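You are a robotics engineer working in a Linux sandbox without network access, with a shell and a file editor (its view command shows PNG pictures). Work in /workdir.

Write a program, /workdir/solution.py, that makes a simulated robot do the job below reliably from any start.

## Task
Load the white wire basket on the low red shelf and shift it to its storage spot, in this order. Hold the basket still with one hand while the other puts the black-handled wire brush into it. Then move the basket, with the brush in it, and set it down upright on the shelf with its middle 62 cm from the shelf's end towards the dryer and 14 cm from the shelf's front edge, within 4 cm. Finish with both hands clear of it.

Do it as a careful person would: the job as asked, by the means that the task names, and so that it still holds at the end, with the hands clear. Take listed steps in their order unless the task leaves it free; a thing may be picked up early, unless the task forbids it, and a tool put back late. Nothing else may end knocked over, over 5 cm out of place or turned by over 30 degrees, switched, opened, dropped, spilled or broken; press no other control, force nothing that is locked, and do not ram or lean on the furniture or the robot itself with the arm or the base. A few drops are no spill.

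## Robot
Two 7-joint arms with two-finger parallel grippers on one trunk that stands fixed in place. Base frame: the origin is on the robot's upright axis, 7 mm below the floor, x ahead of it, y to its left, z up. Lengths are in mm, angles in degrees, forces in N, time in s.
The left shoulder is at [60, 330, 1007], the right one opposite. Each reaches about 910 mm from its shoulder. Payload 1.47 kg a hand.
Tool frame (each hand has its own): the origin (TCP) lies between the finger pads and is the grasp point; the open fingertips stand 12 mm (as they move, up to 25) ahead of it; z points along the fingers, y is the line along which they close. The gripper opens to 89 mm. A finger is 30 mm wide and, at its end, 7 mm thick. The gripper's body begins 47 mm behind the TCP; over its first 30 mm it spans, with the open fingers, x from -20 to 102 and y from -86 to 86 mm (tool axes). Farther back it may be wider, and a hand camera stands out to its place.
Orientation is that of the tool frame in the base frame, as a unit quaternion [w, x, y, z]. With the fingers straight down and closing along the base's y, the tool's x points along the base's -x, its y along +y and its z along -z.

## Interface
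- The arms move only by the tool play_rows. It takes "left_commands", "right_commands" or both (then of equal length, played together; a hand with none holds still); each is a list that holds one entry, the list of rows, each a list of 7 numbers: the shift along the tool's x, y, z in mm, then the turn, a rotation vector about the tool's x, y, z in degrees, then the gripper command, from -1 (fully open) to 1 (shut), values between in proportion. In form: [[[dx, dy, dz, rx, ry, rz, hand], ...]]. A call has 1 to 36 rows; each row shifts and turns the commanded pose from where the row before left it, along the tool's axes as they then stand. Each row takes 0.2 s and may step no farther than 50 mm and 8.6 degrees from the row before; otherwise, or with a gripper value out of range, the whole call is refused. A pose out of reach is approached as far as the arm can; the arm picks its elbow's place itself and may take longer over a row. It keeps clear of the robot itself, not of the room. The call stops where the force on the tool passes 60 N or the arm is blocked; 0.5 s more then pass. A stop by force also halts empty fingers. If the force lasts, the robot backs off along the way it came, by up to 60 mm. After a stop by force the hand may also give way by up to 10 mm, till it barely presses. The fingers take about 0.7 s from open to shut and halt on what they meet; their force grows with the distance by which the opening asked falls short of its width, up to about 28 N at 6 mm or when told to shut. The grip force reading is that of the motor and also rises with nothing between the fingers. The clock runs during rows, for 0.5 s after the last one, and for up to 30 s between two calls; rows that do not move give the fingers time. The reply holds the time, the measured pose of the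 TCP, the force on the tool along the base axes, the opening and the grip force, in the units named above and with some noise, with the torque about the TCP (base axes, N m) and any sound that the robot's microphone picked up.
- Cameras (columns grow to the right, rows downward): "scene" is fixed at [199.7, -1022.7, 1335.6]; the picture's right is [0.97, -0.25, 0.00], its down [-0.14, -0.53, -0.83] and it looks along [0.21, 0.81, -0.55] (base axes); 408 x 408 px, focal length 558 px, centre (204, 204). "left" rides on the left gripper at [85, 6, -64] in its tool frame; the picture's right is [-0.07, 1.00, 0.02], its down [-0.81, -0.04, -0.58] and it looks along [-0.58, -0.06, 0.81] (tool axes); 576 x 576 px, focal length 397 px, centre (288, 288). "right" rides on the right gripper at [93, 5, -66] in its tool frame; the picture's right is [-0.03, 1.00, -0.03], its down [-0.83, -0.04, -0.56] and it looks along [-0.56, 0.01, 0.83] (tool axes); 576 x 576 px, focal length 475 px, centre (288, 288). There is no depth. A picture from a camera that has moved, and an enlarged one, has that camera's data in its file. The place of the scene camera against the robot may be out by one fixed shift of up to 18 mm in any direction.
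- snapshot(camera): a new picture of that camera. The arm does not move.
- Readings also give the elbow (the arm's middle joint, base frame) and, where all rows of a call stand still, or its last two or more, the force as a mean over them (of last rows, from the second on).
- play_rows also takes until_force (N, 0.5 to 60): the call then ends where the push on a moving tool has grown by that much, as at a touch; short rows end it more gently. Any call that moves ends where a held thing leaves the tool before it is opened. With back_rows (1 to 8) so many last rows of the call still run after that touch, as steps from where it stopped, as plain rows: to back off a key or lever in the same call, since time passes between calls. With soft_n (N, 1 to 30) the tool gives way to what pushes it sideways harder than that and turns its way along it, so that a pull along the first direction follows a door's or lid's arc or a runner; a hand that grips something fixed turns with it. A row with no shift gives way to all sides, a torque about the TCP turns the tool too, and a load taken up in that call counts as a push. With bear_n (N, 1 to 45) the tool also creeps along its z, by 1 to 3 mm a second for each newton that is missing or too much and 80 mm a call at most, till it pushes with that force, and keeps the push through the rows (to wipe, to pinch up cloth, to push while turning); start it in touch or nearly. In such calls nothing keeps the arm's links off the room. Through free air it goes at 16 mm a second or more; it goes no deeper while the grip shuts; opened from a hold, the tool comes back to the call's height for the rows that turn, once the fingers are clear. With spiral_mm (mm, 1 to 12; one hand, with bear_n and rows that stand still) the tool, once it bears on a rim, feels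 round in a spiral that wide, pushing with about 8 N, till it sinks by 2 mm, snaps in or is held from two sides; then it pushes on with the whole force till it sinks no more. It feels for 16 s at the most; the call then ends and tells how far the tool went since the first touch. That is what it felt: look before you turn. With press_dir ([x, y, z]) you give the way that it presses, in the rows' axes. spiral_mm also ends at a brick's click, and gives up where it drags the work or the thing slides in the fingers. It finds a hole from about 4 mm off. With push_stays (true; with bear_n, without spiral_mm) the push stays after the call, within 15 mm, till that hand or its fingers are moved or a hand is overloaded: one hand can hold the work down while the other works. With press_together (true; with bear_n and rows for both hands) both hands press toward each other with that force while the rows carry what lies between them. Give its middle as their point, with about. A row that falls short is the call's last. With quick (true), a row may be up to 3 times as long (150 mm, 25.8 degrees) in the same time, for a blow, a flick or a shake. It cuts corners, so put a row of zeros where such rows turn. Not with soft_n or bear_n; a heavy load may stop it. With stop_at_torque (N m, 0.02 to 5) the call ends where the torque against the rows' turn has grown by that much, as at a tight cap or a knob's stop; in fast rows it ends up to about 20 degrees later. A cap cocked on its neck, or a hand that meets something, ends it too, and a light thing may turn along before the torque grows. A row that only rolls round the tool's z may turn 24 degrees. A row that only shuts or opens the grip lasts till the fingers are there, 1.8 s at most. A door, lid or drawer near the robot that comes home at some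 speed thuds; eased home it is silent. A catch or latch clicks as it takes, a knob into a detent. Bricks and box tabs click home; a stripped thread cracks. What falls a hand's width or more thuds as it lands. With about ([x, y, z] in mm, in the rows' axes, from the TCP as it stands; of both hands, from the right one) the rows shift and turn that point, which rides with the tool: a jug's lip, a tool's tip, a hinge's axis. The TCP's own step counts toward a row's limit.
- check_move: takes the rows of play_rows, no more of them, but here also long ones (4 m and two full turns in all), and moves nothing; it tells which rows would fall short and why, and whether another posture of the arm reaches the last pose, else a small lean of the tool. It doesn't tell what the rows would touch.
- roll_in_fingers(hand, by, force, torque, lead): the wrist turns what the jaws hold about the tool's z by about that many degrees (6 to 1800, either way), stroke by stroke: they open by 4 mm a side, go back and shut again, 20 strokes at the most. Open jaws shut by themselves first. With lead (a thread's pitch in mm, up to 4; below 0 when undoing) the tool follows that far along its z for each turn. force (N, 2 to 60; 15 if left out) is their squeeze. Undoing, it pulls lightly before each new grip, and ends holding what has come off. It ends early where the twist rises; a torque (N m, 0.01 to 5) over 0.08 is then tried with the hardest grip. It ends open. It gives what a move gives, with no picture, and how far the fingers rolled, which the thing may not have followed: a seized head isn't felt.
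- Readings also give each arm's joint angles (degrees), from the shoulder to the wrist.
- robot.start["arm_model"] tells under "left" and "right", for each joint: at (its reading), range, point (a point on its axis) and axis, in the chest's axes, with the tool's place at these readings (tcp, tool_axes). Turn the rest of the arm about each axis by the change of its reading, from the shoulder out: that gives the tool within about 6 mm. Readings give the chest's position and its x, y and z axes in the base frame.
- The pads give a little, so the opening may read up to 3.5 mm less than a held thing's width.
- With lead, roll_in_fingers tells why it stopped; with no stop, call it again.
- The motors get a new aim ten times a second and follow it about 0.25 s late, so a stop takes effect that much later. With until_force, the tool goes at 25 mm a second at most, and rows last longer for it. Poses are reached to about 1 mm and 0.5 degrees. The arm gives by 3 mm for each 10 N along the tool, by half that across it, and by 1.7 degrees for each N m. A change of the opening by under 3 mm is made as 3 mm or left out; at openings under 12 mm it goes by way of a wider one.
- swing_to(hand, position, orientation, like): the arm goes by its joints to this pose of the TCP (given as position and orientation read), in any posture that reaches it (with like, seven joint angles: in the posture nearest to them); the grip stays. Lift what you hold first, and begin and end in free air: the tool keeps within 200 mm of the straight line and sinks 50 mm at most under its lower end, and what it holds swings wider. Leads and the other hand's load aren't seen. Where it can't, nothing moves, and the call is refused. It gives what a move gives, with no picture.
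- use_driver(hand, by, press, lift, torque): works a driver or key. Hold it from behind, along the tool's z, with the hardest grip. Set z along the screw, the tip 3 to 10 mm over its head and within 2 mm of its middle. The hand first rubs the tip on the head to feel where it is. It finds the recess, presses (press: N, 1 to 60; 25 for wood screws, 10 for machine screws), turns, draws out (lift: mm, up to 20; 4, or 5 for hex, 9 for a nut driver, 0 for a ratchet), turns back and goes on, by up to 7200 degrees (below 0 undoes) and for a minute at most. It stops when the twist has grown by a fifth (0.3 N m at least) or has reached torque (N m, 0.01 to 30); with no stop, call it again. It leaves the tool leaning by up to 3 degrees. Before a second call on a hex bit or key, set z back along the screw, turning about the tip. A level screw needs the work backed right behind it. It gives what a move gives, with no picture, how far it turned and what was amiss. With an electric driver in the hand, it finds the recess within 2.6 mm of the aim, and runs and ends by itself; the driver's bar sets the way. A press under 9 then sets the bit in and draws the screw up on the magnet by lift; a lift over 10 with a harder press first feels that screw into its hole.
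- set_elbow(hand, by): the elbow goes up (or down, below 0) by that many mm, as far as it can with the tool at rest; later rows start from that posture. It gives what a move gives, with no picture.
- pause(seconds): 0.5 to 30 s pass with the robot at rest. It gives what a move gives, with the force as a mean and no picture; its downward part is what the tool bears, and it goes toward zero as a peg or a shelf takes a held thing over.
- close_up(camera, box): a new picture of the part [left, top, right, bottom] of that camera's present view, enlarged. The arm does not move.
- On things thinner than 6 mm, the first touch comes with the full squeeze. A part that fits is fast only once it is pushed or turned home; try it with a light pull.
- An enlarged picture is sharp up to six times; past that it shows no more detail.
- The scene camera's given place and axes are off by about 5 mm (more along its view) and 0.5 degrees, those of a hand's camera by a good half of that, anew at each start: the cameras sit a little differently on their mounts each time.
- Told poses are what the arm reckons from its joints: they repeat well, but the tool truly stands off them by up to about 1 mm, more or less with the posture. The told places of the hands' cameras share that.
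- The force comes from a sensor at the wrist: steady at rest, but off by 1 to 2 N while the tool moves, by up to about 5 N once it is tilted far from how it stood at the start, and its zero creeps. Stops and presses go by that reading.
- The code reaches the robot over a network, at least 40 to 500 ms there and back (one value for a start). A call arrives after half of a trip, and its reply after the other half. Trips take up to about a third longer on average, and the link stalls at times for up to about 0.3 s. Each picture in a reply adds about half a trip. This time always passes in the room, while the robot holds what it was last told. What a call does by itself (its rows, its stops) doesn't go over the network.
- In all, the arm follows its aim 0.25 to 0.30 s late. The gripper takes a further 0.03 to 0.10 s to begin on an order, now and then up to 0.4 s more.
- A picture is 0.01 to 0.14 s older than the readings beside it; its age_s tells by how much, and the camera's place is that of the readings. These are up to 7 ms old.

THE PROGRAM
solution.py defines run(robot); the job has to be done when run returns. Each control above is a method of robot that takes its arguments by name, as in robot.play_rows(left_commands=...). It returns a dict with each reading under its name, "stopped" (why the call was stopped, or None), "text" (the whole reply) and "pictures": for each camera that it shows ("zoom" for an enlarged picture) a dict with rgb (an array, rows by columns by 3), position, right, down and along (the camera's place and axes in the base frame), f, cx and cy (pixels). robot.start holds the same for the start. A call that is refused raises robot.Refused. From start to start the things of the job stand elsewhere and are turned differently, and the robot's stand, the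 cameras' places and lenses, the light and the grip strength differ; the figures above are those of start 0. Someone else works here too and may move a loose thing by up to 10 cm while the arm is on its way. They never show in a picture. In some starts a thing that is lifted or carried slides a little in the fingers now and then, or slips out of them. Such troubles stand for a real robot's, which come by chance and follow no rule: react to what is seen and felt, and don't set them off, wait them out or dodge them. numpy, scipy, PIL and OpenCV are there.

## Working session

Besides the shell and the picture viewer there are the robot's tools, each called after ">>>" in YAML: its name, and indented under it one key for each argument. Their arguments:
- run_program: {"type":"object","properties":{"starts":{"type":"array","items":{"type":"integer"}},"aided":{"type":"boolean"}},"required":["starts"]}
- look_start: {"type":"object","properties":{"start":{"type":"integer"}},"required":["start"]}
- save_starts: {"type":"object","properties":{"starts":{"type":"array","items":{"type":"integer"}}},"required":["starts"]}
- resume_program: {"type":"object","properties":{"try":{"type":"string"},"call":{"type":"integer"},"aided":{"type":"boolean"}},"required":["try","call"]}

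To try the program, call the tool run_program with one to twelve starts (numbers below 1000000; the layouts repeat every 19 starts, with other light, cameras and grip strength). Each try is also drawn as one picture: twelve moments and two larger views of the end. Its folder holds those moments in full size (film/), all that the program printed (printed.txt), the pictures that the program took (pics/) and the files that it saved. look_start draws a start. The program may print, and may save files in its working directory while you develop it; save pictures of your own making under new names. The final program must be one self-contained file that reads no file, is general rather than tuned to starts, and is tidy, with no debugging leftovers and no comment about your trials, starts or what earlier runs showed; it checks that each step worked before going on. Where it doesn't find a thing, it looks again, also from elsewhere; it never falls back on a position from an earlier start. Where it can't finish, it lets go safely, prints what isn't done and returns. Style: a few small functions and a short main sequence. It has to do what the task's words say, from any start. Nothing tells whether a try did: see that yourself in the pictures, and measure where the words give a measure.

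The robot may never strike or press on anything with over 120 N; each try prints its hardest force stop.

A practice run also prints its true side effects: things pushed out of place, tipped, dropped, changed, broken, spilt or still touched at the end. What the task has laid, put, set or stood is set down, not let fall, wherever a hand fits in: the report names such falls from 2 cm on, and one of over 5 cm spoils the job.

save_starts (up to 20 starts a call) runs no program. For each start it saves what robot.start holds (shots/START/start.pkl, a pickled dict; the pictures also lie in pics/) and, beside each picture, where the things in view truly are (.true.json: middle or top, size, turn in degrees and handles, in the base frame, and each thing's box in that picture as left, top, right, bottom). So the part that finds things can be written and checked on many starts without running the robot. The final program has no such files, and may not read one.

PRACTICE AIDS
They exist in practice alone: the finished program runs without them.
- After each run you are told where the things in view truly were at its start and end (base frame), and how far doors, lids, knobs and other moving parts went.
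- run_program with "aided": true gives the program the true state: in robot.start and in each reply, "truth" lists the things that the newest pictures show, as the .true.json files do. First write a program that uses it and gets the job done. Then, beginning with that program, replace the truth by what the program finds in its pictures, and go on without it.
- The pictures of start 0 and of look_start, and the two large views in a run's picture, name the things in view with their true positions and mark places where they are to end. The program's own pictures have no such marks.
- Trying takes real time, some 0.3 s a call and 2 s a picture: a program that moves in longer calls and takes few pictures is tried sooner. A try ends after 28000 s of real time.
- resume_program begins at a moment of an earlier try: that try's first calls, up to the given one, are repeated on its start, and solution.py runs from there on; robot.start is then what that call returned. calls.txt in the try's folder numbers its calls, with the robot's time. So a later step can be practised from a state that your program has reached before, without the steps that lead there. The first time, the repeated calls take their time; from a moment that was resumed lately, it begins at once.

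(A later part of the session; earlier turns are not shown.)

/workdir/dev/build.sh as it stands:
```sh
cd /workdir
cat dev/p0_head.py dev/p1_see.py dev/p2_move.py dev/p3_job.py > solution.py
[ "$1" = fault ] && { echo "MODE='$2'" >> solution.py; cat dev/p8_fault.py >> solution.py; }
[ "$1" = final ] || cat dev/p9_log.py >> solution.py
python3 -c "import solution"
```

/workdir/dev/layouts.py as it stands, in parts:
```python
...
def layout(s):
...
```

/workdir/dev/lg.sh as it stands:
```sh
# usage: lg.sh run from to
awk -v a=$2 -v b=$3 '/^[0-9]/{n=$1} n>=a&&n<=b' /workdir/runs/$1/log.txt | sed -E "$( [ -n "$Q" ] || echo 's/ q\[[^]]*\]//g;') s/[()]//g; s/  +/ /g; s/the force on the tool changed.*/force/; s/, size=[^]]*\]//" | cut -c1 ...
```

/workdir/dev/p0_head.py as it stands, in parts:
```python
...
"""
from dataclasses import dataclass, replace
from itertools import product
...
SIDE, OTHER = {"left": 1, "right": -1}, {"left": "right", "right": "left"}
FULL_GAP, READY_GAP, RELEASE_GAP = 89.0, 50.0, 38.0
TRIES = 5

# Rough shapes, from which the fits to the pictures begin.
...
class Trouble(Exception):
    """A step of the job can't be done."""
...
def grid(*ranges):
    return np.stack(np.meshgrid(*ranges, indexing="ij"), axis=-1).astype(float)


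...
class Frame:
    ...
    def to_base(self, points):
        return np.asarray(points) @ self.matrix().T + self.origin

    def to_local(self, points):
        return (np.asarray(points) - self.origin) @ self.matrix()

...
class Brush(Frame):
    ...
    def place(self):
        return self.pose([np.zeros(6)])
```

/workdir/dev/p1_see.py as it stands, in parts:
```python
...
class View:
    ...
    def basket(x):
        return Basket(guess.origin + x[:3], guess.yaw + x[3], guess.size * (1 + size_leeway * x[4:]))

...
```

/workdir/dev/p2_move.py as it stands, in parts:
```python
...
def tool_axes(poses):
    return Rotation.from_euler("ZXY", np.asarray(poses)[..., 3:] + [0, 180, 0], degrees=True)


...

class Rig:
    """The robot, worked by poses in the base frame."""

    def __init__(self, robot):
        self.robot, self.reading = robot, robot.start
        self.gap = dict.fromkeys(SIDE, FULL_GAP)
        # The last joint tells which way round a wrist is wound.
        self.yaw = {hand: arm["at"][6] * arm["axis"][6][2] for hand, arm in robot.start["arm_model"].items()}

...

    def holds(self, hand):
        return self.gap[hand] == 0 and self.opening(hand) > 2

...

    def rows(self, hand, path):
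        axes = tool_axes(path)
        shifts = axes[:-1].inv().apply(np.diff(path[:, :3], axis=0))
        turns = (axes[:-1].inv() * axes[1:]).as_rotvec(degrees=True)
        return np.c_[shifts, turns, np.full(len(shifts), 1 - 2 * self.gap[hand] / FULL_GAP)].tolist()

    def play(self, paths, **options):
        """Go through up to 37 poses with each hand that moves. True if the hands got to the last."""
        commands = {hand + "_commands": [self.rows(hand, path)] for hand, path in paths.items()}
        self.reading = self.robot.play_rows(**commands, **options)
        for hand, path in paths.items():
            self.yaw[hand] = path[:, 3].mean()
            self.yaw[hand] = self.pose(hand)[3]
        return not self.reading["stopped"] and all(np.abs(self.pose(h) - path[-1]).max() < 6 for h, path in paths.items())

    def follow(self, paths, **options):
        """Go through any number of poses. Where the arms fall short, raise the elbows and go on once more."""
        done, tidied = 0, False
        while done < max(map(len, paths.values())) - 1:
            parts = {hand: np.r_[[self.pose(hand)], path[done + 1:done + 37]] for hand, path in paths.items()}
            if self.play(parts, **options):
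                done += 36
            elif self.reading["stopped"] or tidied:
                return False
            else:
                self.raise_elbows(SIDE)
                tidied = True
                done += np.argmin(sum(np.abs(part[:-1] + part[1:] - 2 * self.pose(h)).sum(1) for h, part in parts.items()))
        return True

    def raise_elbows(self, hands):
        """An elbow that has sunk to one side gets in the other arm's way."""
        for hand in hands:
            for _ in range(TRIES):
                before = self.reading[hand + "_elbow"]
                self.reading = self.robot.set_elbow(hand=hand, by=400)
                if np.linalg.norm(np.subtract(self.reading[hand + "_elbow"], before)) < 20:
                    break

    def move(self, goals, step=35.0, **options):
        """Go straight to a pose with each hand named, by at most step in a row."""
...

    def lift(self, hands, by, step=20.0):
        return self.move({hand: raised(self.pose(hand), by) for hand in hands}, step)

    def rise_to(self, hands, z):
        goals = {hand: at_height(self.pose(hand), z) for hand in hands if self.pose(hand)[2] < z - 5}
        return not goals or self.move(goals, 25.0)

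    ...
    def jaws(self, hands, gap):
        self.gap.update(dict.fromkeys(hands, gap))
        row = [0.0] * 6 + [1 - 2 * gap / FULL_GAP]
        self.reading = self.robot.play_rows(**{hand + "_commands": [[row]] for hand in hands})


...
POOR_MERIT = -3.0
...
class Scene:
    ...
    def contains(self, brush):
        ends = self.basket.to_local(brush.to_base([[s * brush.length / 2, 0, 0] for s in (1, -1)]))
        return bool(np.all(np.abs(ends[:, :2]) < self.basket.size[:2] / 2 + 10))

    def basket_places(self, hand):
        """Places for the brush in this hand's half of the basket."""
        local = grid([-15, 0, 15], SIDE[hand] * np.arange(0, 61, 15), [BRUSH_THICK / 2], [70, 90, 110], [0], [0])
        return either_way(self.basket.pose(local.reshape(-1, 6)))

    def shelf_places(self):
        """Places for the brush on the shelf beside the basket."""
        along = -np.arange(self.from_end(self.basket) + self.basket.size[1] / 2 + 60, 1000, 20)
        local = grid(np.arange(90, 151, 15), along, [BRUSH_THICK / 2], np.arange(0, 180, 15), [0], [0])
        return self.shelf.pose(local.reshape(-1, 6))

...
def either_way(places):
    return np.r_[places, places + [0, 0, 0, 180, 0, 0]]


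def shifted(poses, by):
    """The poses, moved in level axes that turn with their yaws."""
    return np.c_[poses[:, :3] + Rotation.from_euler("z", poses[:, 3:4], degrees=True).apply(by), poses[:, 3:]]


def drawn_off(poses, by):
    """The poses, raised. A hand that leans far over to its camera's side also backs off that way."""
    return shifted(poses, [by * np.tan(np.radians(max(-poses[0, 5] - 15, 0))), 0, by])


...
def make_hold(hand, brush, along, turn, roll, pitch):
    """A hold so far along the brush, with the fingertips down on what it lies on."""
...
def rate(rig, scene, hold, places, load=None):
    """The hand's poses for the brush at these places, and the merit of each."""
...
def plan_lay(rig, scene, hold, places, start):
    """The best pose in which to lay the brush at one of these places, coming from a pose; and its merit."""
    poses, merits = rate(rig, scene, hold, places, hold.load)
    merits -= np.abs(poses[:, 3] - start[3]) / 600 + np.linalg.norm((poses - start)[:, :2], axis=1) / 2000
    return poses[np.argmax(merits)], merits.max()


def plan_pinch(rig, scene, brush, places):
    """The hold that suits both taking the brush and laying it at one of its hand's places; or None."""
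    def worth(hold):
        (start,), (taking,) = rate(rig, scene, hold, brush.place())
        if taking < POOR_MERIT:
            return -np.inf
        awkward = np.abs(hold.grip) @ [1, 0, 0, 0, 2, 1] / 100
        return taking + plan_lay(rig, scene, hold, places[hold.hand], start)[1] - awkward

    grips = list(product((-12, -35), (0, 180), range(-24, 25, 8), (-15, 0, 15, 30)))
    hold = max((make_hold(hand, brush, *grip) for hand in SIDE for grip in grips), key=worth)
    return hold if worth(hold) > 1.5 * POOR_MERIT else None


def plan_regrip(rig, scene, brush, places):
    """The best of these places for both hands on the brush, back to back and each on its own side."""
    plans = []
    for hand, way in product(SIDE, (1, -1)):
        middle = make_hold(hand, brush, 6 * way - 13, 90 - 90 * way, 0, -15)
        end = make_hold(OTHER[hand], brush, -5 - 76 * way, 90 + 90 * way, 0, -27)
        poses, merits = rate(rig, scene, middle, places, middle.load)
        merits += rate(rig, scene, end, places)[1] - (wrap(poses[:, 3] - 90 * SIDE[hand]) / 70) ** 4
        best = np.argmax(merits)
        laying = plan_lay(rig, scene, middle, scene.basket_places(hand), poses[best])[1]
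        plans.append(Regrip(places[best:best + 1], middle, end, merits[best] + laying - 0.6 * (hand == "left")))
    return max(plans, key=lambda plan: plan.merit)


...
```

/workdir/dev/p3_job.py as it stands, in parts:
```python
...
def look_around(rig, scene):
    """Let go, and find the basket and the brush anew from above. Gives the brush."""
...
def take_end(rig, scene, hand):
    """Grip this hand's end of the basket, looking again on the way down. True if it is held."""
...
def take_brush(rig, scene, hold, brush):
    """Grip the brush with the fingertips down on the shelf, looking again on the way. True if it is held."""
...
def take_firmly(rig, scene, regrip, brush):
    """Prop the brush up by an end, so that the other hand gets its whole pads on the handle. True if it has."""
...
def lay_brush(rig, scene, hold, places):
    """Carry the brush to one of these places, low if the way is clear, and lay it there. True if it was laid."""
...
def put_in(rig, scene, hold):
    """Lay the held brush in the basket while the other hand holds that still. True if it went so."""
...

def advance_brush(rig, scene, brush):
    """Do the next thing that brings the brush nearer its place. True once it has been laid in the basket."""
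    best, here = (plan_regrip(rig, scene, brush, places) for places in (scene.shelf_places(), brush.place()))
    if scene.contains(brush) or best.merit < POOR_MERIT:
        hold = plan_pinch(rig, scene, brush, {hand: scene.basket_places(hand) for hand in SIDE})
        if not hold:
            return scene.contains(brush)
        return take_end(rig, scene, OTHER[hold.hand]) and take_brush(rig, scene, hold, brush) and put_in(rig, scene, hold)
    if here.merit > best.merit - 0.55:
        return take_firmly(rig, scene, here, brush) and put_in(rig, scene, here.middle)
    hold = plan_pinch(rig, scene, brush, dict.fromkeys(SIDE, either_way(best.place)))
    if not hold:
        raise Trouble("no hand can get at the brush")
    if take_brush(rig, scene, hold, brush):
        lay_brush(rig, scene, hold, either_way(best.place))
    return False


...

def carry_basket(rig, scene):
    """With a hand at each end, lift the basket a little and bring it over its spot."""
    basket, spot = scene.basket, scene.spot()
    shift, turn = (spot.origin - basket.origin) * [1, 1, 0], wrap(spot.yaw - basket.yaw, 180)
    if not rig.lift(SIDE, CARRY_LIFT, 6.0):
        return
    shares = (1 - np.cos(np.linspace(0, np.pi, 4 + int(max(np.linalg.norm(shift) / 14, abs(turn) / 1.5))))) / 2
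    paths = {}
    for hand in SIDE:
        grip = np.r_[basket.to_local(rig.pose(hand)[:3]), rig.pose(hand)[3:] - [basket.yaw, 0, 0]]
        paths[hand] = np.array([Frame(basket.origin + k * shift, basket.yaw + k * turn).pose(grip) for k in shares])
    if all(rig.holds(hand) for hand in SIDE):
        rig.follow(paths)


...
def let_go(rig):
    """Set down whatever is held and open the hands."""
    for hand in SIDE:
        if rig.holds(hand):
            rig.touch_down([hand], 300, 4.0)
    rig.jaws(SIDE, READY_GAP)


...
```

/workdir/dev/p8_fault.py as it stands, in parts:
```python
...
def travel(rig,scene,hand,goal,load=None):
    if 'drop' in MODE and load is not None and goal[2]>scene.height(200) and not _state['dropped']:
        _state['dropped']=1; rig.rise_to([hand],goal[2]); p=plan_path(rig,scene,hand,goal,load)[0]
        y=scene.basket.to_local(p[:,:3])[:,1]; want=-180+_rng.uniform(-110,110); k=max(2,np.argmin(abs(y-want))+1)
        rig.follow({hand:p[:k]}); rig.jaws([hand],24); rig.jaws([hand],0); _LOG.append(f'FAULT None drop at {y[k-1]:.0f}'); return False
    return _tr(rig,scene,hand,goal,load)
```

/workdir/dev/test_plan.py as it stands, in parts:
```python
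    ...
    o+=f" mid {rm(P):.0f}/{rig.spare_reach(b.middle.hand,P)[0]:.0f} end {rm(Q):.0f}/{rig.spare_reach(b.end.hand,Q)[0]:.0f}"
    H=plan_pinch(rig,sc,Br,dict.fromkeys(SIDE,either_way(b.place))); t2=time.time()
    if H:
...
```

```bash
cd /workdir && cat > dev/t_swing.py <<'E'
import glob,re,sys
exec(''.join(open(f'dev/{p}.py').read() for p in('p0_head','p1_see','p2_move','layouts')))
def fk(m,q):
    P=np.r_[m['point'],[m['tcp']]].astype(float); A=np.array(m['axis'],float); R=Rotation.from_matrix(np.array(m['tool_axes']).T)
    for i in range(7):
        r=Rotation.from_rotvec(A[i]*np.radians(q[i]-m['at'][i])); P[i+1:]=r.apply(P[i+1:]-P[i])+P[i]; R=r*R
        if i<6: A[i+1:]=r.apply(A[i+1:])
    return P[-1]+[0,0,1007],R
if __name__=='__main__':
  out=[]
  for d in sorted(glob.glob('runs/02[2678]_start*')):
    s=int(d.split('start')[1])%19; rig,sc,_=layout(s); last={}
    for l in open(d+'/log.txt'):
        for h,q in re.findall(r'\|([lr]) [^|\n]*?q\[([^]]*)\]',l): last[h]=np.array(q.split(),float)
        if 'snap right' in l and 'look_around' in l:
            for h in SIDE:
                q=last[h[0]]; m=rig.robot.start['arm_model'][h]
                if np.abs(q[[2,4]]).max()<60: continue
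                p,R=fk(m,q)
                def res(x): a,b=fk(m,x); return np.r_[a-p,(b*R.inv()).as_rotvec(degrees=True)*3,x[2]*.01,x[4]*.01]
                x=optimize.least_squares(res,[0,-5,0,135,0,27,0.1]).x
                F=[fk(m,k) for k in np.linspace(q,x,21)]; B=np.array([sc.shelf.to_local(a+b.apply(HAND_BALLS[:,:3])) for a,b in F])
                out.append((round((282-B[...,0]-HAND_BALLS[:,3]).min()),round(max(np.linalg.norm(a-p) for a,b in F)),round(min(a[2]-p[2] for a,b in F)),d[5:],h[0],q,x))
  out.sort(key=lambda o:-o[1]); print(len(out),min(o[0] for o in out))
  for o in out[:14]+out[20::15]: print(*o)
E
python3 dev/t_swing.py
```

```text
Traceback (most recent call last):
  File "/workdir/dev/t_swing.py", line 12, in <module>
    s=int(d.split('start')[1])%19; rig,sc,_=layout(s); last={}
                                            ~~~~~~^^^
  File "<string>", line 694, in layout
TypeError: 'scipy.spatial.transform._rotation.Rotation' object is not callable
```

```bash
cd /workdir && sed -i 's/p,R=fk(m,q)/p,R0=fk(m,q)/; s/b\*R.inv()/b*R0.inv()/' dev/t_swing.py && python3 dev/t_swing.py
```

```text
94 -18
-4 744 0 022_start15 l [-100.  -72.  136.   82.   77.   48.   94.] [ 40.  60.  10.  88.   5.  23. 129.]
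76 451 0 022_start15 l [-91. -54. 121.  88.  65.  63. 102.] [ 41.  36.   8.  92.   9.  41. 130.]
76 451 0 022_start15 l [-91. -54. 121.  88.  65.  63. 102.] [ 41.  36.   8.  92.   9.  41. 130.]
66 214 -185 022_start8 l [-55.  64. 106. 126. -84.  82.  80.] [ 23.  -4.   3. 132. -22.  32.  46.]
66 213 -185 022_start8 l [-55.  63. 106. 126. -84.  81.  80.] [ 23.  -4.   3. 132. -23.  32.  47.]
65 211 -184 022_start8 l [-56.  62. 106. 126. -83.  80.  79.] [ 23.  -4.   3. 132. -22.  32.  46.]
69 211 -184 022_start8 l [-55.  62. 106. 126. -83.  80.  80.] [ 24.  -4.   3. 132. -22.  32.  47.]
66 202 -178 022_start8 l [-56.  59. 105. 126. -82.  77.  79.] [ 23.  -4.   3. 132. -23.  31.  47.]
-18 197 0 026_start20 l [  15.   23.   23.   92.  151.  -48. -134.] [ 26.  -1.   0. 129. -19.  29.  37.]
63 188 -168 022_start8 l [-58.  55. 104. 126. -79.  74.  79.] [ 23.  -4.   3. 132. -23.  32.  47.]
-14 188 0 027_start2 l [  -9.   19.   46.  103.  141.  -49. -121.] [ 16.  -8.   5. 136. -20.  30.  41.]
29 176 0 026_start26 r [ -91.  -21.   90.  117. -153.  -40.  172.] [  4. -19.   8. 149. -11.  26.  26.]
4 162 -3 026_start35 r [  63.   37.  -58.   83. -146.  -53.  175.] [ 27.   3.  -1. 123. -14.  31.  29.]
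66 161 -147 022_start8 l [-61.  46. 102. 127. -73.  65.  77.] [ 23.  -4.   3. 132. -23.  32.  47.]
66 123 -118 026_start20 r [-136.   18.  144.  144.  -33.   29.   37.] [  3. -15.   5. 146. -10.  25.  20.]
79 101 0 022_start6 l [-78. -34.  85. 127.  48.  39. -20.] [ 12.  -2.   1. 130. -11.  28.  22.]
71 89 0 022_start6 r [-80. -22.  96. 124.  26.  32.   1.] [ 20.   3.  -1. 125. -15.  30.  30.]
69 57 -56 028_start17 r [-125.    8.  139.  136.  -26.   28.   36.] [ 10.  -6.   3. 137. -15.  26.  28.]
69 20 0 027_start8 r [-52.  -9.  76. 132.  -2.  28.  24.] [ 23.  -2.   1. 131. -19.  30.  36.]
```

```bash
cd /workdir && Q=1 sh dev/lg.sh 026_start20 0 200 | grep -v -E "snap|fit_|jaws|lift|find_|plan_|gone|raise_el|touch|feel" | sed -E 's/ F [-0-9. ]+ g [0-9.]+//g; s/ t[0-9.]+ / /; s/<[a-z_]+//' | cut -c1-150 | awk 'NR==1||$1>60'
```

```text
1 first_look |l 450 221 960 a 0 -0 22 q[-21 -32 38 150 22 37 1] |r 450 -220 960 a -0 -0 22 q[-137 28 156 149 -30 39 40]
62 take_brush |r 468 -283 673 a -50 -0 -15 q[-11 32 13 130 10 28 41]
70 take_firmly |l 375 -175 827 a 131 -0 -27 q[38 25 18 120 -44 13 -135]
72 travel |l 612 228 827 a -27 -0 40 q[1 20 14 123 107 5 -121]
74 take_end |l 612 229 692 a -27 0 40 q[12 40 -2 114 140 17 -153]
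76 take_end |l 615 232 669 a -27 -0 40 q[12 44 -2 112 139 18 -152]
80 rise_to |r 468 -282 735 a -50 0 -15 q[-12 22 14 133 11 36 41]
81 travel |r 519 48 734 a -97 -0 -15 q[31 38 7 108 16 24 120]
82 lay_brush |r 519 48 599 a -98 0 -15 q[31 59 8 100 18 13 115]
86 rise_to |r 517 49 826 a -97 -0 -15 q[33 27 4 109 16 35 121]
88 rise_to |l 613 232 827 a -28 -1 40 q[8 20 6 124 102 8 -114]
89 rise_to |r 516 49 947 a -97 -0 -15 q[34 17 3 102 13 51 126]
90 travel |r 516 -272 947 a -4 0 25 q[20 -14 -12 144 -18 26 26]
92 rise_to |l 614 232 947 a -28 -1 40 q[11 3 1 131 53 13 -64]
93 travel |l 545 107 947 a -4 -0 25 q[20 0 7 129 -20 29 38]
98 travel |l 613 232 829 a -27 -0 40 q[-33 26 38 137 -12 -14 -17]
100 take_end |l 613 233 692 a -27 0 40 q[-18 49 22 130 -10 -31 -25]
102 take_end |l 615 234 670 a -27 0 40 q[-17 54 21 127 -10 -33 -26]
107 travel |r 448 -95 827 a -27 0 15 q[26 7 9 137 -28 32 85]
109 take_end |r 449 -95 691 a -27 0 15 q[33 29 -2 133 -50 15 106]
111 take_end |r 453 -98 671 a -27 -0 15 q[34 33 -4 130 -52 14 108]
116 carry_basket |l 537 -19 647 a -4 -1 40 q[40 63 16 102 65 -42 -31] |r 516 -389 653 a -4 0 15 q[17 50 -38 122 -87 -29 89]
119 rise_to |l 537 -18 827 a -5 -0 40 q[38 39 20 104 97 -40 -66] |r 516 -387 827 a -4 0 15 q[38 38 -65 115 -123 -46 126]
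120 rise_to |l 538 -18 948 a -5 -0 40 q[30 31 30 92 116 -50 -92]
121 travel |l 544 107 947 a -4 0 25 q[2 26 42 93 139 -51 -125]
124 rise_to |r 515 -387 948 a -4 0 15 q[47 34 -80 104 -134 -61 137]
125 travel |r 517 -273 947 a -4 -0 25 q[78 32 -91 114 -133 -47 151]
```

```bash
cd /workdir && cat dev/p0_head.py dev/p1_see.py dev/p2_move.py dev/p3_job.py > solution.py && cat >> solution.py <<'E'
def run(robot):
    r=robot.start
    for h,s in SIDE.items():
        print(h,r[h+'_position'],r[h+'_joint angles'])
        x,y,z,w=tool_axes([0,0,0,0,0,22]).as_quat()
        try:
            t=r['time']; r=robot.swing_to(hand=h,position=[470,260*s,960],orientation=[w,x,y,z],like=[0,-20,0,145,0,35,0])
            print(r['time']-t,r[h+'_position'],r[h+'_joint angles'],r['stopped'],r['text'][:200].replace('\n',' | '))
        except robot.Refused as e: print('refused',e)
E
```

```text
(no output)
```

>>> resume_program:
  try: "026_start20"
  call: 126

```text
start 20: the program ran to its end; ended at 272 s after 2 calls; force stops 0; side effects: none; picture: runs/035_start20/film.png
truly, at the start (base frame, mm): wire brush middle [477.0, -400.0, 475.0], turned -21.0 degrees; freezer basket middle [532.0, 63.0, 550.0], turned -28.0 degrees; low red shelf top [506.0, -419.0, 466.0], turned -5.0 degrees; wood filler tube middle [532.0, -506.0, 620.0], turned -119.0 degrees
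truly, at the end (base frame, mm): wire brush middle [534.0, -230.0, 481.0], turned -73.0 degrees; freezer basket middle [529.0, -205.0, 550.0], turned -4.0 degrees; low red shelf top [506.0, -419.0, 466.0], turned -5.0 degrees
left [544.0, 107.2, 947.4] [15.3, 23.3, 22.6, 91.8, 150.8, -47.6, -133.5]
4.2000000000000455 [469.9, 260.4, 959.9] [0.4, -24.1, 10.5, 149.1, 0.6, 33.0, 10.4] None time: 268.1 | left_position: [469.9, 260.4, 959.9] | left_orientation: [0.001, 0.982, 0.001, 0.191] | left_ft_force: [0.1, 0.1, 0.5] | left_moment: [-0.01, 0.07, -0.01] | left_finger_gap: 50.0 | left_grasp_force:
right [516.8, -272.5, 946.9] [71.6, 17.8, -73.6, 111.2, -158.0, -40.2, 172.8]
4.199999999999989 [469.5, -259.9, 959.8] [0.8, -24.2, 10.3, 149.2, -0.1, 32.9, 11.1] None time: 272.3 | left_position: [470.3, 260.0, 960.1] | left_orientation: [0.001, 0.982, 0.001, 0.191] | left_ft_force: [0.3, 0.4, 0.7] | left_moment: [-0.05, 0.09, -0.03] | left_finger_gap: 50.0 | left_grasp_force:
```

>>> resume_program:
  try: "028_start17"
  call: 22

```text
start 17: the program ran to its end; ended at 48 s after 2 calls; force stops 0; side effects: none; picture: runs/036_start17/film.png
truly, at the start (base frame, mm): wire brush middle [511.0, -246.0, 479.0], turned 128.0 degrees; freezer basket middle [553.0, 130.0, 555.0], turned -8.0 degrees; low red shelf top [550.0, -370.0, 470.0], turned -2.0 degrees; wood filler tube middle [546.0, -454.0, 616.0], turned -45.0 degrees; stir stick middle [471.0, -560.0, 610.0], turned 3.0 degrees; stir stick middle [466.0, -556.0, 601.0], turned -1.0 degrees; stir stick middle [462.0, -552.0, 595.0], turned -5.0 degrees
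truly, at the end (base frame, mm): wire brush middle [511.0, -246.0, 479.0], turned 128.0 degrees; freezer basket middle [553.0, 130.0, 555.0], turned -8.0 degrees; low red shelf top [550.0, -370.0, 470.0], turned -2.0 degrees; wood filler tube middle [546.0, -454.0, 616.0], turned -45.0 degrees
left [561.9, 158.7, 944.9] [-40.2, -1.1, 60.4, 130.3, -14.8, 27.1, 30.2]
2.1000000000000014 [470.0, 259.8, 960.3] [0.6, -24.2, 10.5, 149.2, 0.0, 32.8, 11.2] None time: 43.7 | left_position: [470.0, 259.8, 960.3] | left_orientation: [-0.001, 0.981, 0.001, 0.192] | left_ft_force: [0.3, 0.3, 0.2] | left_moment: [-0.03, 0.04, -0.02] | left_finger_gap: 70.0 | left_grasp_force:
right [536.5, -530.2, 945.2] [-134.0, 8.4, 109.7, 132.9, 3.9, 26.8, -26.5]
3.6999999999999957 [470.2, -259.8, 959.8] [0.6, -23.9, 10.4, 148.9, 0.2, 33.3, 10.8] None time: 47.4 | left_position: [469.9, 259.8, 960.3] | left_orientation: [-0.001, 0.981, 0.001, 0.192] | left_ft_force: [-0.3, 0.0, 0.4] | left_moment: [-0.01, -0.03, -0.01] | left_finger_gap: 70.0 | left_grasp_forc
```

```bash
cd /workdir && python3 - <<'E'
s=open('dev/p2_move.py').read()
a=s.index("    def rows(self, hand, path)"); b=s.index("    def lift(self, hands")
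s=s[:a]+'''    def rows(self, hand, path):
        axes = tool_axes(path)
        shifts = axes[:-1].inv().apply(np.diff(path[:, :3], axis=0))
        turns = (axes[:-1].inv() * axes[1:]).as_rotvec(degrees=True)
        return np.c_[capped(shifts, 49), capped(turns, 8.5), np.full(len(turns), jaw_command(self.gap[hand]))].tolist()

    def play(self, paths, **options):
        """Go through up to 37 poses with each hand that moves. True if the hands got to the last."""
        commands = {hand + "_commands": [self.rows(hand, path)] for hand, path in paths.items()}
        self.reading = self.robot.play_rows(**commands, **options)
        for hand, path in paths.items():
            self.yaw[hand] = path[:, 3].mean()
            self.yaw[hand] = self.pose(hand)[3]
        misses = [self.pose(hand) - path[-1] for hand, path in paths.items()]
        return not self.reading["stopped"] and np.abs(misses).max() < 6

    def follow(self, paths, **options):
        """Go through any number of poses. Where the arms fall short, raise the elbows and go on once more."""
        done, retried = 0, False
        while done < max(map(len, paths.values())) - 1:
            parts = {hand: np.r_[[self.pose(hand)], path[done + 1:done + 37]] for hand, path in paths.items()}
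            if self.play(parts, **options):
                done += 36
            elif retried or self.reading["stopped"] or max(map(self.force, paths)) > 10:
                return False
            else:
                self.raise_elbows(SIDE)
                misses = sum(np.abs(part[:-1] - self.pose(hand)).sum(1) for hand, part in parts.items())
                done, retried = done + np.argmin(misses), True
        return True

    def move(self, goals, step=35.0, **options):
        """Go straight to a pose with each hand named, by at most step in a row."""
        ways = [goal - self.pose(hand) for hand, goal in goals.items()]
        count = 2 + int(max(max(np.linalg.norm(way[:3]) / step, np.abs(way[3:]).sum() / 8) for way in ways))
        return self.follow({hand: np.linspace(self.pose(hand), goal, count) for hand, goal in goals.items()}, **options)

    def raise_elbows(self, hands):
        """An elbow that has sunk to one side gets in the other arm's way."""
        for hand in hands:
            for _ in range(TRIES):
                before = self.reading[hand + "_elbow"]
                self.reading = self.robot.set_elbow(hand=hand, by=400)
                if np.linalg.norm(np.subtract(self.reading[hand + "_elbow"], before)) < 20:
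                    break

    def unwind(self):
        """Reset arms whose joints have wound far round. A wrist swings out as it does so, hence backs off first."""
        for hand in SIDE:
            shoulder, wrist = np.abs(self.reading[hand + "_joint angles"])[[2, 4]] > 100
            pose = shifted(self.pose(hand)[None], [-80 * wrist, 0, 0])[0]
            if (shoulder or wrist) and self.move({hand: pose}):
                with suppress(self.robot.Refused):
                    self.reading = self.robot.swing_to(hand=hand, position=pose[:3].tolist(), like=EASY_POSTURE,
                                                       orientation=np.roll(tool_axes(pose).as_quat(), 1).tolist())

'''+s[b:]
s=s.replace("[1 - 2 * gap / FULL_GAP]","[jaw_command(gap)]")
s=s.replace('''    def holds(self, hand):''','''    def force(self, hand):
        return np.linalg.norm(self.reading[hand + "_ft_force"])

    def holds(self, hand):''')
sh=s[s.index("def shifted(poses, by)"):s.index("def drawn_off")]
s=s.replace(sh,"")
s=s.replace("class Rig:",sh+'''def capped(vectors, length):
    return vectors * length / np.maximum(np.linalg.norm(vectors, axis=1, keepdims=True), length)


def jaw_command(gap):
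    return 1 - 2 * gap / FULL_GAP


class Rig:''')
s=s.replace('''    def basket_places(self, hand):''','''    def held_by(self, hand):
        """The scene, with the space taken up in which this hand holds its end of the basket."""
        along = SIDE[hand] * (self.basket.size[1] / 2 + np.arange(-70, 71, 20))
        space = grid(np.arange(-140, 121, 20), along, np.arange(self.basket.size[2], 600, 20))
        return replace(self, clutter=np.r_[self.clutter, self.basket.to_base(space.reshape(-1, 3))])

    def basket_places(self, hand):''')
a=s.index("def plan_pinch("); b=s.index("def plan_regrip(")
s=s[:a]+'''def plan_pinch(rig, brush, choices):
    """The hold that suits both taking the brush and laying it down, or None. Each hand has a scene and places."""
    def worth(hold):
        scene, places = choices[hold.hand]
        (start,), (taking,) = rate(rig, scene, hold, brush.place())
        if taking < POOR_MERIT / 2:
            return -np.inf
        awkward = np.abs(hold.grip) @ [1, 0, 0, 0, 2, 1] / 100
        return taking + plan_lay(rig, scene, hold, places, start)[1] - awkward

    grips = list(product((-12, -35, -65, 50), (0, 180), range(-24, 25, 8), (-15, 0, 15, 30)))
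    hold = max((make_hold(hand, brush, *grip) for hand in SIDE for grip in grips), key=worth)
    return hold if worth(hold) > 1.5 * POOR_MERIT else None


'''+s[b:]
open('dev/p2_move.py','w').write(s)

s=open('dev/p0_head.py').read()
s=s.replace("from dataclasses","from contextlib import suppress\nfrom dataclasses").replace("TRIES = 5\n","EASY_POSTURE = [0, -10, 0, 138, 0, 28, 0]\nTRIES = 5\n")
open('dev/p0_head.py','w').write(s)

s=open('dev/p3_job.py').read()
a=s.index("def advance_brush("); b=s.index("def carry_basket(")
s=s[:a]+'''def lay_again(rig, scene, brush, from_above):
    """Pick up a brush that fell into the basket and lay it down properly. True if that is done, or can't be."""
    hold = plan_pinch(rig, brush, {hand: (scene.held_by(OTHER[hand]), np.r_[scene.basket_places(hand), brush.place()])
                                   for hand in SIDE})
    if not hold:
        return True
    taken = take_end(rig, scene, OTHER[hold.hand]) and take_brush(rig, scene, hold, brush)
    if taken and from_above:
        rig.lift([hold.hand], scene.basket.size[2])
    return taken and put_in(rig, scene.held_by(OTHER[hold.hand]), hold, brush.place())


def advance_brush(rig, scene, brush):
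    """Do the next thing that brings the brush nearer the basket. True once it has been laid in it."""
    best, here = (plan_regrip(rig, scene, brush, places) for places in (scene.shelf_places(), brush.place()))
    if here.merit > max(best.merit - 0.55, POOR_MERIT):
        return take_firmly(rig, scene, here, brush) and put_in(rig, scene, here.middle)
    roomy = best.merit - 0.55 > POOR_MERIT
    places = {hand: either_way(best.place) if roomy else scene.basket_places(hand) for hand in SIDE}
    hold = plan_pinch(rig, brush, {hand: (scene, places[hand]) for hand in SIDE})
    if not hold:
        raise Trouble("no hand can get at the brush")
    if take_brush(rig, scene, hold, brush):
        if not roomy:
            return put_in(rig, scene, hold)
        lay_brush(rig, scene, hold, places[hold.hand])
    return False


def load_basket(rig, scene):
    laid, held, times_inside = False, False, 0
    for _ in range(3 * TRIES):
        brush = look_around(rig, scene)
        inside = scene.contains(brush)
        times_inside += inside
        if inside and (laid or times_inside > 3):
            return
        rig.unwind()
        laid = lay_again(rig, scene, brush, not held) if inside else advance_brush(rig, scene, brush)
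        held = any(map(rig.holds, SIDE))
        if not laid:
            let_go(rig)
    raise Trouble("the brush could not be laid in the basket")


'''+s[b:]
s=s.replace('''    return taken and put_in(rig, scene.held_by(OTHER[hold.hand]), hold, brush.place())
''','''    return taken and lay_brush(rig, choices[hold.hand][0], hold, choices[hold.hand][1])
''').replace('''    hold = plan_pinch(rig, brush, {hand: (scene.held_by(OTHER[hand]), np.r_[scene.basket_places(hand), brush.place()])
                                   for hand in SIDE})
''','''    choices = {hand: (scene.held_by(OTHER[hand]), np.r_[scene.basket_places(hand), brush.place()]) for hand in SIDE}
    hold = plan_pinch(rig, brush, choices)
''')
s=s.replace('''    for _ in range(TRIES):
        if all(take_end(''','''    for _ in range(TRIES):
        rig.unwind()
        if all(take_end(''')
open('dev/p3_job.py','w').write(s)
s=open('dev/test_plan.py').read()
s=s.replace("plan_pinch(rig,sc,Br,dict.fromkeys(SIDE,either_way(b.place)))","plan_pinch(rig,Br,dict.fromkeys(SIDE,(sc,either_way(b.place))))")
open('dev/test_plan.py','w').write(s)
s=open('dev/p8_fault.py').read()
s=s.replace("_state['dropped']=1; rig.rise_to([hand],goal[2]); p=","_state['dropped']=1\n        if not rig.rise_to([hand],goal[2]): return False\n        p=").replace("_rng.uniform(-110,110)","_rng.uniform(-90,130)")
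open('dev/p8_fault.py','w').write(s)
E
python3 dev/test_plan.py | sed 's/.*| //' | paste - - -; sh dev/build.sh fault drop
```

```text
r [-12.   0.   0.] y-101>-63 rm64 path 51 True	r [-12.   0.   0.] y159>130 rm42 path 27 True	r [-12.   0.   0.] y134>153 rm43 path 19 True
r [-12.   0.   0.] y-1>-86 rm81 path 16 True	r [-12.   0.   0.] y170>95 rm68 path 40 True	r [-12.   0.   0.] y-132>-82 rm28 path 27 True
r [-65.   0.   0.] y-128>-90 rm23 path 7 True	r [-12.   0.   0.] y105>99 rm71 path 20 True	l [-12.   0.   0.] y-172>-102 rm50 path 48 True
r [-12.   0.   0.] y5>88 rm52 path 44 True	r [-12.   0.   0.] y91>99 rm72 path 36 True	r [-12.   0.   0.] y-102>-65 rm80 path 51 True
r [50.  0.  0.] y13>101 rm55 path -20 True	r [-12.   0.   0.] y3>-80 rm82 path 14 True	r [-12.   0.   0.] y-74>-71 rm36 path 35 True
r [-12.   0.   0.] y180>88 rm38 path 35 True	r [-12.   0.   0.] y86>81 rm40 path 39 True	r [-12.   0.   0.] y-52>-62 rm62 path 51 True
r [-12.   0.   0.] y-1>-29 rm61 path 35 True	2.441377639770508 1.1443140506744385 0.08981919288635254	
```

```bash
cd /workdir && ls dev runs | head -100 && wc -l dev/p*.py && cat dev/build.sh
```

```text
dev:
base.py
build.sh
err.py
ev.sh
exp_chk.py
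exp_cmp.py
exp_deep.py
exp_grip.py
exp_slow.py
fit0.py
fk.py
jumps.py
layouts.py
lg.sh
m.png
m2.png
m_left.png
m_right.png
m_scene.png
mont.py
motion.py
odd.sh
p0_head.py
p1_see.py
p2_move.py
p3_job.py
p8_fault.py
p8_watch.py
p9_log.py
qmax.py
rel.py
solution_026.py
t_brush.py
t_regrip.py
t_swing.py
tab.py
test_plan.py
test_see.py
v1

runs:
002_start1
003_start14
003_start8
004_start6
007_start14
007_start7
007_start8
008_start0
008_start1
008_start12
008_start13
008_start15
008_start16
008_start17
008_start3
008_start4
008_start5
008_start6
008_start9
009_start0
010_start0
011_start0
012_start0
013_start0
014_start0
014_start1
014_start14
014_start8
015_start0
015_start14
016_start0
017_start0
018_start0
019_start0
020_start0
021_start2
022_start0
022_start14
022_start15
022_start2
022_start6
022_start8
023_start0
024_start0
025_start0
025_start15
025_start16
025_start3
025_start6
025_start8
026_start20
026_start23
026_start24
026_start26
026_start28
026_start29
026_start30
026_start31
   88 dev/p0_head.py
  282 dev/p1_see.py
  347 dev/p2_move.py
  236 dev/p3_job.py
   24 dev/p8_fault.py
   16 dev/p8_watch.py
   43 dev/p9_log.py
 1036 total
cd /workdir
cat dev/p0_head.py dev/p1_see.py dev/p2_move.py dev/p3_job.py > solution.py
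[ "$1" = fault ] && { echo "MODE='$2'" >> solution.py; cat dev/p8_fault.py >> solution.py; }
[ "$1" = final ] || cat dev/p9_log.py >> solution.py
python3 -c "import solution"
```

```bash
cd /workdir && cat dev/p0_head.py dev/p3_job.py
```

```text
"""Put the wire brush into the wire basket, then carry the basket to its storage spot.

Lengths are in mm, angles in degrees. A hand's pose is [x, y, z, yaw, roll, pitch]: with all
angles zero the fingers point down and the camera is on the far side; pitch swings the fingers
towards the camera's side, roll swings them along the line on which they close.
"""
from contextlib import suppress
from dataclasses import dataclass, replace
from itertools import product

import cv2
import numpy as np
from scipy import ndimage, optimize
from scipy.spatial import cKDTree
from scipy.spatial.transform import Rotation

SPOT_FROM_END, SPOT_FROM_FRONT = 620.0, 140.0
SIDE, OTHER = {"left": 1, "right": -1}, {"left": "right", "right": "left"}
FULL_GAP, READY_GAP, RELEASE_GAP = 89.0, 50.0, 38.0
EASY_POSTURE = [0, -10, 0, 138, 0, 28, 0]
TRIES = 5

# Rough shapes, from which the fits to the pictures begin.
BASKET_SIZE = (200.0, 360.0, 150.0)
WIRE_RADIUS, CORNER_RADIUS, HANDLE_HALF, HANDLE_OUT = 3.5, 20.0, 50.0, 12.0
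BRUSH_LENGTH, BRUSH_THICK, BRISTLE_SHARE, BRISTLE_HEIGHT = 190.0, 19.0, 0.4, 24.0
PIPE_HEIGHT, PIPE_RADIUS = 92.0, 16.0


class Trouble(Exception):
    """A step of the job can't be done."""


def wrap(angle, period=360.0):
    return (angle + period / 2) % period - period / 2


def grid(*ranges):
    return np.stack(np.meshgrid(*ranges, indexing="ij"), axis=-1).astype(float)


@dataclass
class Frame:
    """A level frame: an origin, and a turn about the upright."""
    origin: np.ndarray
    yaw: float

    def matrix(self):
        c, s = np.cos(np.radians(self.yaw)), np.sin(np.radians(self.yaw))
        return np.array([[c, -s, 0], [s, c, 0], [0, 0, 1]])

    def to_base(self, points):
        return np.asarray(points) @ self.matrix().T + self.origin

    def to_local(self, points):
        return (np.asarray(points) - self.origin) @ self.matrix()

    def pose(self, local):
        local = np.asarray(local, float)
        return np.concatenate([self.to_base(local[..., :3]), local[..., 3:] + [self.yaw, 0, 0]], -1)

    def matches(self, other, shift, turn):
        return (np.linalg.norm((self.origin - other.origin)[:2]) < shift
                and abs(wrap(self.yaw - other.yaw)) < turn)


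@dataclass
class Shelf(Frame):
    """From the top's front corner at the dryer's end; x to the wall, y to the dryer."""
    depth: float


@dataclass
class Basket(Frame):
    """From the middle of the foot ring; x across, y along."""
    size: np.ndarray


@dataclass
class Brush(Frame):
    """From the middle of the stock; x to the head. The bristles stand to side -1, 0 (up) or 1."""
    length: float
    side: int

    def place(self):
        return self.pose([np.zeros(6)])


# ---------------------------------------------------------------- the job

def first_look(rig):
    """Draw the hands back, turn their cameras to the far side and find the shelf roughly."""
    views = [View(rig.robot.start["pictures"][hand]) for hand in SIDE]
    for turn in (0, -25, 25):
        rig.move({hand: Frame(np.zeros(3), turn).pose([450, 220 * side, 960, 0, 0, 22]) for hand, side in SIDE.items()})
        views += [rig.look(hand) for hand in SIDE]
        shelf = find_shelf(views[2:], rough_shelf_height(views))
        if shelf:
            return shelf
    raise Trouble("the red shelf was not found")


def survey(rig):
    """Measure the shelf, the basket and the other things, from several places along the shelf."""
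    shelf = first_look(rig)
    for shift in (0, -60, 60):
        views = {hand: [] for hand in SIDE}
        for stations in ((200, 620), (310, 780), (420, 940)):
            rig.move({hand: look_pose(shelf, station + shift) for hand, station in zip(SIDE, stations)})
            for hand in SIDE:
                views[hand].append(rig.look(hand))
        both = views["left"] + views["right"]
        shelf = find_shelf(both, rough_shelf_height(both)) or shelf
        basket = find_basket(views["left"], shelf)
        measured = basket and find_shelf(both, basket.origin[2] - WIRE_RADIUS)
        if measured and views["left"][0].sees(measured.to_base([[measured.depth / 2, 40, 0]])).all():
            return Scene(measured, basket, find_clutter(views["right"], measured))
    raise Trouble("the basket or the shelf's end was not found")


def travel(rig, scene, hand, goal, load=None):
    """Rise to the goal's height and go there. True if the hand arrived."""
    arrived = rig.rise_to([hand], goal[2]) and rig.follow({hand: plan_path(rig, scene, hand, goal, load)[0]})
    if load is None:
        rig.raise_elbows([hand])
    return arrived


def stand_back(rig, scene, stations):
    """Open the hands named and take each up to where it looks down, so far from the shelf's end."""
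    if any(rig.gap[hand] == 0 for hand in stations):
        rig.jaws(stations, READY_GAP)
    rig.rise_to(stations, scene.height(TRAVEL_HEIGHT))
    goals = {hand: look_pose(scene.shelf, np.clip(station, 150, 1000)) for hand, station in stations.items()}
    # The hand that moves outward goes first, to make way for the other.
    for hand in sorted(goals, key=lambda hand: SIDE[hand] * (rig.pose(hand) - goals[hand])[1]):
        travel(rig, scene, hand, goals[hand])


def look_around(rig, scene):
    """Let go, and find the basket and the brush anew from above. Gives the brush."""
    for shift in (0, 120, -110):
        stand_back(rig, scene, {"left": 310 + shift, "right": 690 + shift})
        views = [rig.look(hand).hide(scene.clutter) for hand in SIDE]
        nearest = min(views, key=lambda view: np.linalg.norm(view.position - scene.basket.origin))
        basket, brush = find_basket([nearest], scene.shelf, scene.basket.size), find_brush(views, scene.shelf)
        if basket and brush:
            scene.basket = basket
            return brush
    raise Trouble("the brush was not found" if basket else "the basket was not found")


def take_end(rig, scene, hand):
    """Grip this hand's end of the basket, looking again on the way down. True if it is held."""
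    for _ in range(TRIES):
        if rig.holds(hand):
            break
        rig.jaws([hand], READY_GAP)
        expected, grip = scene.basket, plan_end_grip(rig, scene, hand)
        if not (travel(rig, scene, hand, at_height(grip, scene.height(TRAVEL_HEIGHT))) and rig.move({hand: raised(grip, 70)})):
            break
        found = find_basket([rig.look(hand)], scene.shelf, expected.size)
        if not found:
            break
        scene.basket = found
        grip = plan_end_grip(rig, scene, hand)
        if found.matches(expected, 15, 4) and rig.move({hand: raised(grip, 50)}) and rig.feel_to(hand, grip):
            seen, share = fit_basket([rig.look(hand)], found, 0)
            if share > 0.3 and seen.matches(found, 8, 3):
                rig.jaws([hand], 0)
    return rig.holds(hand)


def take_brush(rig, scene, hold, brush):
    """Grip the brush with the fingertips down on the shelf, looking again on the way. True if it is held."""
    hand, pose = hold.hand, rate(rig, scene, hold, brush.place())[0]
    high, near, hover, low = (drawn_off(pose, z)[0] for z in (TRAVEL_HEIGHT - 25, 180, 55, 15))
    if not rig.holds(OTHER[hand]):
        stand_back(rig, scene, {OTHER[hand]: scene.from_end(brush) + 380 * SIDE[hand]})
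    rig.jaws([hand], hold.width + 27)
    if not (travel(rig, scene, hand, high) and rig.move({hand: near}, 25.0) and rig.feel_to(hand, hover)):
        return False
    if brush_is_gone(rig.look(hand), brush):
        return False
    rig.feel_to(hand, low)
    if not rig.touch_down([hand], 35, 3.0) or rig.pose(hand)[2] > low[2]:
        return False
    # The fingertips come forward as they shut.
    rig.lift([hand], hold.width / 10)
    rig.jaws([hand], 0)
    return abs(rig.opening(hand) - hold.width) < 8


def take_firmly(rig, scene, regrip, brush):
    """Prop the brush up by an end, so that the other hand gets its whole pads on the handle. True if it has."""
    helper = regrip.end.hand
    propped = take_brush(rig, scene, regrip.end, brush) and rig.lift([helper], PROP_LIFT, 8.0)
    if not (propped and take_brush(rig, scene, regrip.middle, brush)):
        return False
    rig.jaws([helper], regrip.end.width + 22)
    return rig.move({helper: drawn_off(rig.pose(helper)[None], TRAVEL_HEIGHT - 45)[0]}, 25.0)


def lay_brush(rig, scene, hold, places):
    """Carry the brush to one of these places, low if the way is clear, and lay it there. True if it was laid."""
    hand = hold.hand
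    goal = plan_lay(rig, scene, hold, places, rig.pose(hand))[0]
    low = at_height(goal, min(rig.pose(hand)[2], goal[2] + 10) + LOW_LIFT)
    if rig.pose(hand)[2] < low[2] and plan_path(rig, scene, hand, low, hold.load)[1]:
        arrived = travel(rig, scene, hand, low, hold.load)
    else:
        # A brush that has tipped in the fingers is pushed level again as its low end lands.
        arrived = (travel(rig, scene, hand, scene.over_rim(goal), hold.load)
                   and rig.move({hand: raised(low, 90)}, 25.0) and rig.feel_to(hand, low, 15.0))
    if not (arrived and rig.holds(hand) and rig.touch_down([hand], 3 * LOW_LIFT, 7.0) and rig.holds(hand)):
        return False
    rig.jaws([hand], RELEASE_GAP)
    return rig.rise_to([hand], scene.height(TRAVEL_HEIGHT))


def put_in(rig, scene, hold):
    """Lay the held brush in the basket while the other hand holds that still. True if it went so."""
    holder = OTHER[hold.hand]
    if hold.hand == "left" and not rig.holds(holder):
        # The left hand goes ahead, or the arms would cross.
        goal = plan_lay(rig, scene, hold, scene.basket_places("left"), rig.pose("left"))[0]
        if not (travel(rig, scene, "left", scene.over_rim(goal), hold.load) and rig.holds("left")):
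            return False
    return take_end(rig, scene, holder) and lay_brush(rig, scene, hold, scene.basket_places(hold.hand)) and rig.holds(holder)


def lay_again(rig, scene, brush, from_above):
    """Pick up a brush that fell into the basket and lay it down properly. True if that is done, or can't be."""
    choices = {hand: (scene.held_by(OTHER[hand]), np.r_[scene.basket_places(hand), brush.place()]) for hand in SIDE}
    hold = plan_pinch(rig, brush, choices)
    if not hold:
        return True
    taken = take_end(rig, scene, OTHER[hold.hand]) and take_brush(rig, scene, hold, brush)
    if taken and from_above:
        rig.lift([hold.hand], scene.basket.size[2])
    return taken and lay_brush(rig, choices[hold.hand][0], hold, choices[hold.hand][1])


def advance_brush(rig, scene, brush):
    """Do the next thing that brings the brush nearer the basket. True once it has been laid in it."""
    best, here = (plan_regrip(rig, scene, brush, places) for places in (scene.shelf_places(), brush.place()))
    if here.merit > max(best.merit - 0.55, POOR_MERIT):
        return take_firmly(rig, scene, here, brush) and put_in(rig, scene, here.middle)
    roomy = best.merit - 0.55 > POOR_MERIT
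    places = {hand: either_way(best.place) if roomy else scene.basket_places(hand) for hand in SIDE}
    hold = plan_pinch(rig, brush, {hand: (scene, places[hand]) for hand in SIDE})
    if not hold:
        raise Trouble("no hand can get at the brush")
    if take_brush(rig, scene, hold, brush):
        if not roomy:
            return put_in(rig, scene, hold)
        lay_brush(rig, scene, hold, places[hold.hand])
    return False


def load_basket(rig, scene):
    laid, held, times_inside = False, False, 0
    for _ in range(3 * TRIES):
        brush = look_around(rig, scene)
        inside = scene.contains(brush)
        times_inside += inside
        if inside and (laid or times_inside > 3):
            return
        rig.unwind()
        laid = lay_again(rig, scene, brush, not held) if inside else advance_brush(rig, scene, brush)
        held = any(map(rig.holds, SIDE))
        if not laid:
            let_go(rig)
    raise Trouble("the brush could not be laid in the basket")


def carry_basket(rig, scene):
    """With a hand at each end, lift the basket a little and bring it over its spot."""
    basket, spot = scene.basket, scene.spot()
    shift, turn = (spot.origin - basket.origin) * [1, 1, 0], wrap(spot.yaw - basket.yaw, 180)
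    if not rig.lift(SIDE, CARRY_LIFT, 6.0):
        return
    shares = (1 - np.cos(np.linspace(0, np.pi, 4 + int(max(np.linalg.norm(shift) / 14, abs(turn) / 1.5))))) / 2
    paths = {}
    for hand in SIDE:
        grip = np.r_[basket.to_local(rig.pose(hand)[:3]), rig.pose(hand)[3:] - [basket.yaw, 0, 0]]
        paths[hand] = np.array([Frame(basket.origin + k * shift, basket.yaw + k * turn).pose(grip) for k in shares])
    if all(rig.holds(hand) for hand in SIDE):
        rig.follow(paths)


def shift_basket(rig, scene):
    for _ in range(TRIES):
        rig.unwind()
        if all(take_end(rig, scene, hand) for hand in SIDE):
            carry_basket(rig, scene)
            rig.touch_down(SIDE, CARRY_LIFT + 10, 5.0)
        brush = look_around(rig, scene)
        if not scene.contains(brush):
            load_basket(rig, scene)
        elif np.linalg.norm((scene.basket.origin - scene.spot().origin)[:2]) < 20:
            return
    raise Trouble("the basket is not at its storage spot")


def let_go(rig):
    """Set down whatever is held and open the hands."""
    for hand in SIDE:
        if rig.holds(hand):
            rig.touch_down([hand], 300, 4.0)
    rig.jaws(SIDE, READY_GAP)


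def run(robot):
    rig = Rig(robot)
    try:
        scene = survey(rig)
        load_basket(rig, scene)
        shift_basket(rig, scene)
        print("Done: the basket stands at its storage spot with the brush in it.")
    except (Trouble, robot.Refused) as reason:
        print("Not done:", reason)
        let_go(rig)
        rig.rise_to(SIDE, robot.start["left_position"][2])
```

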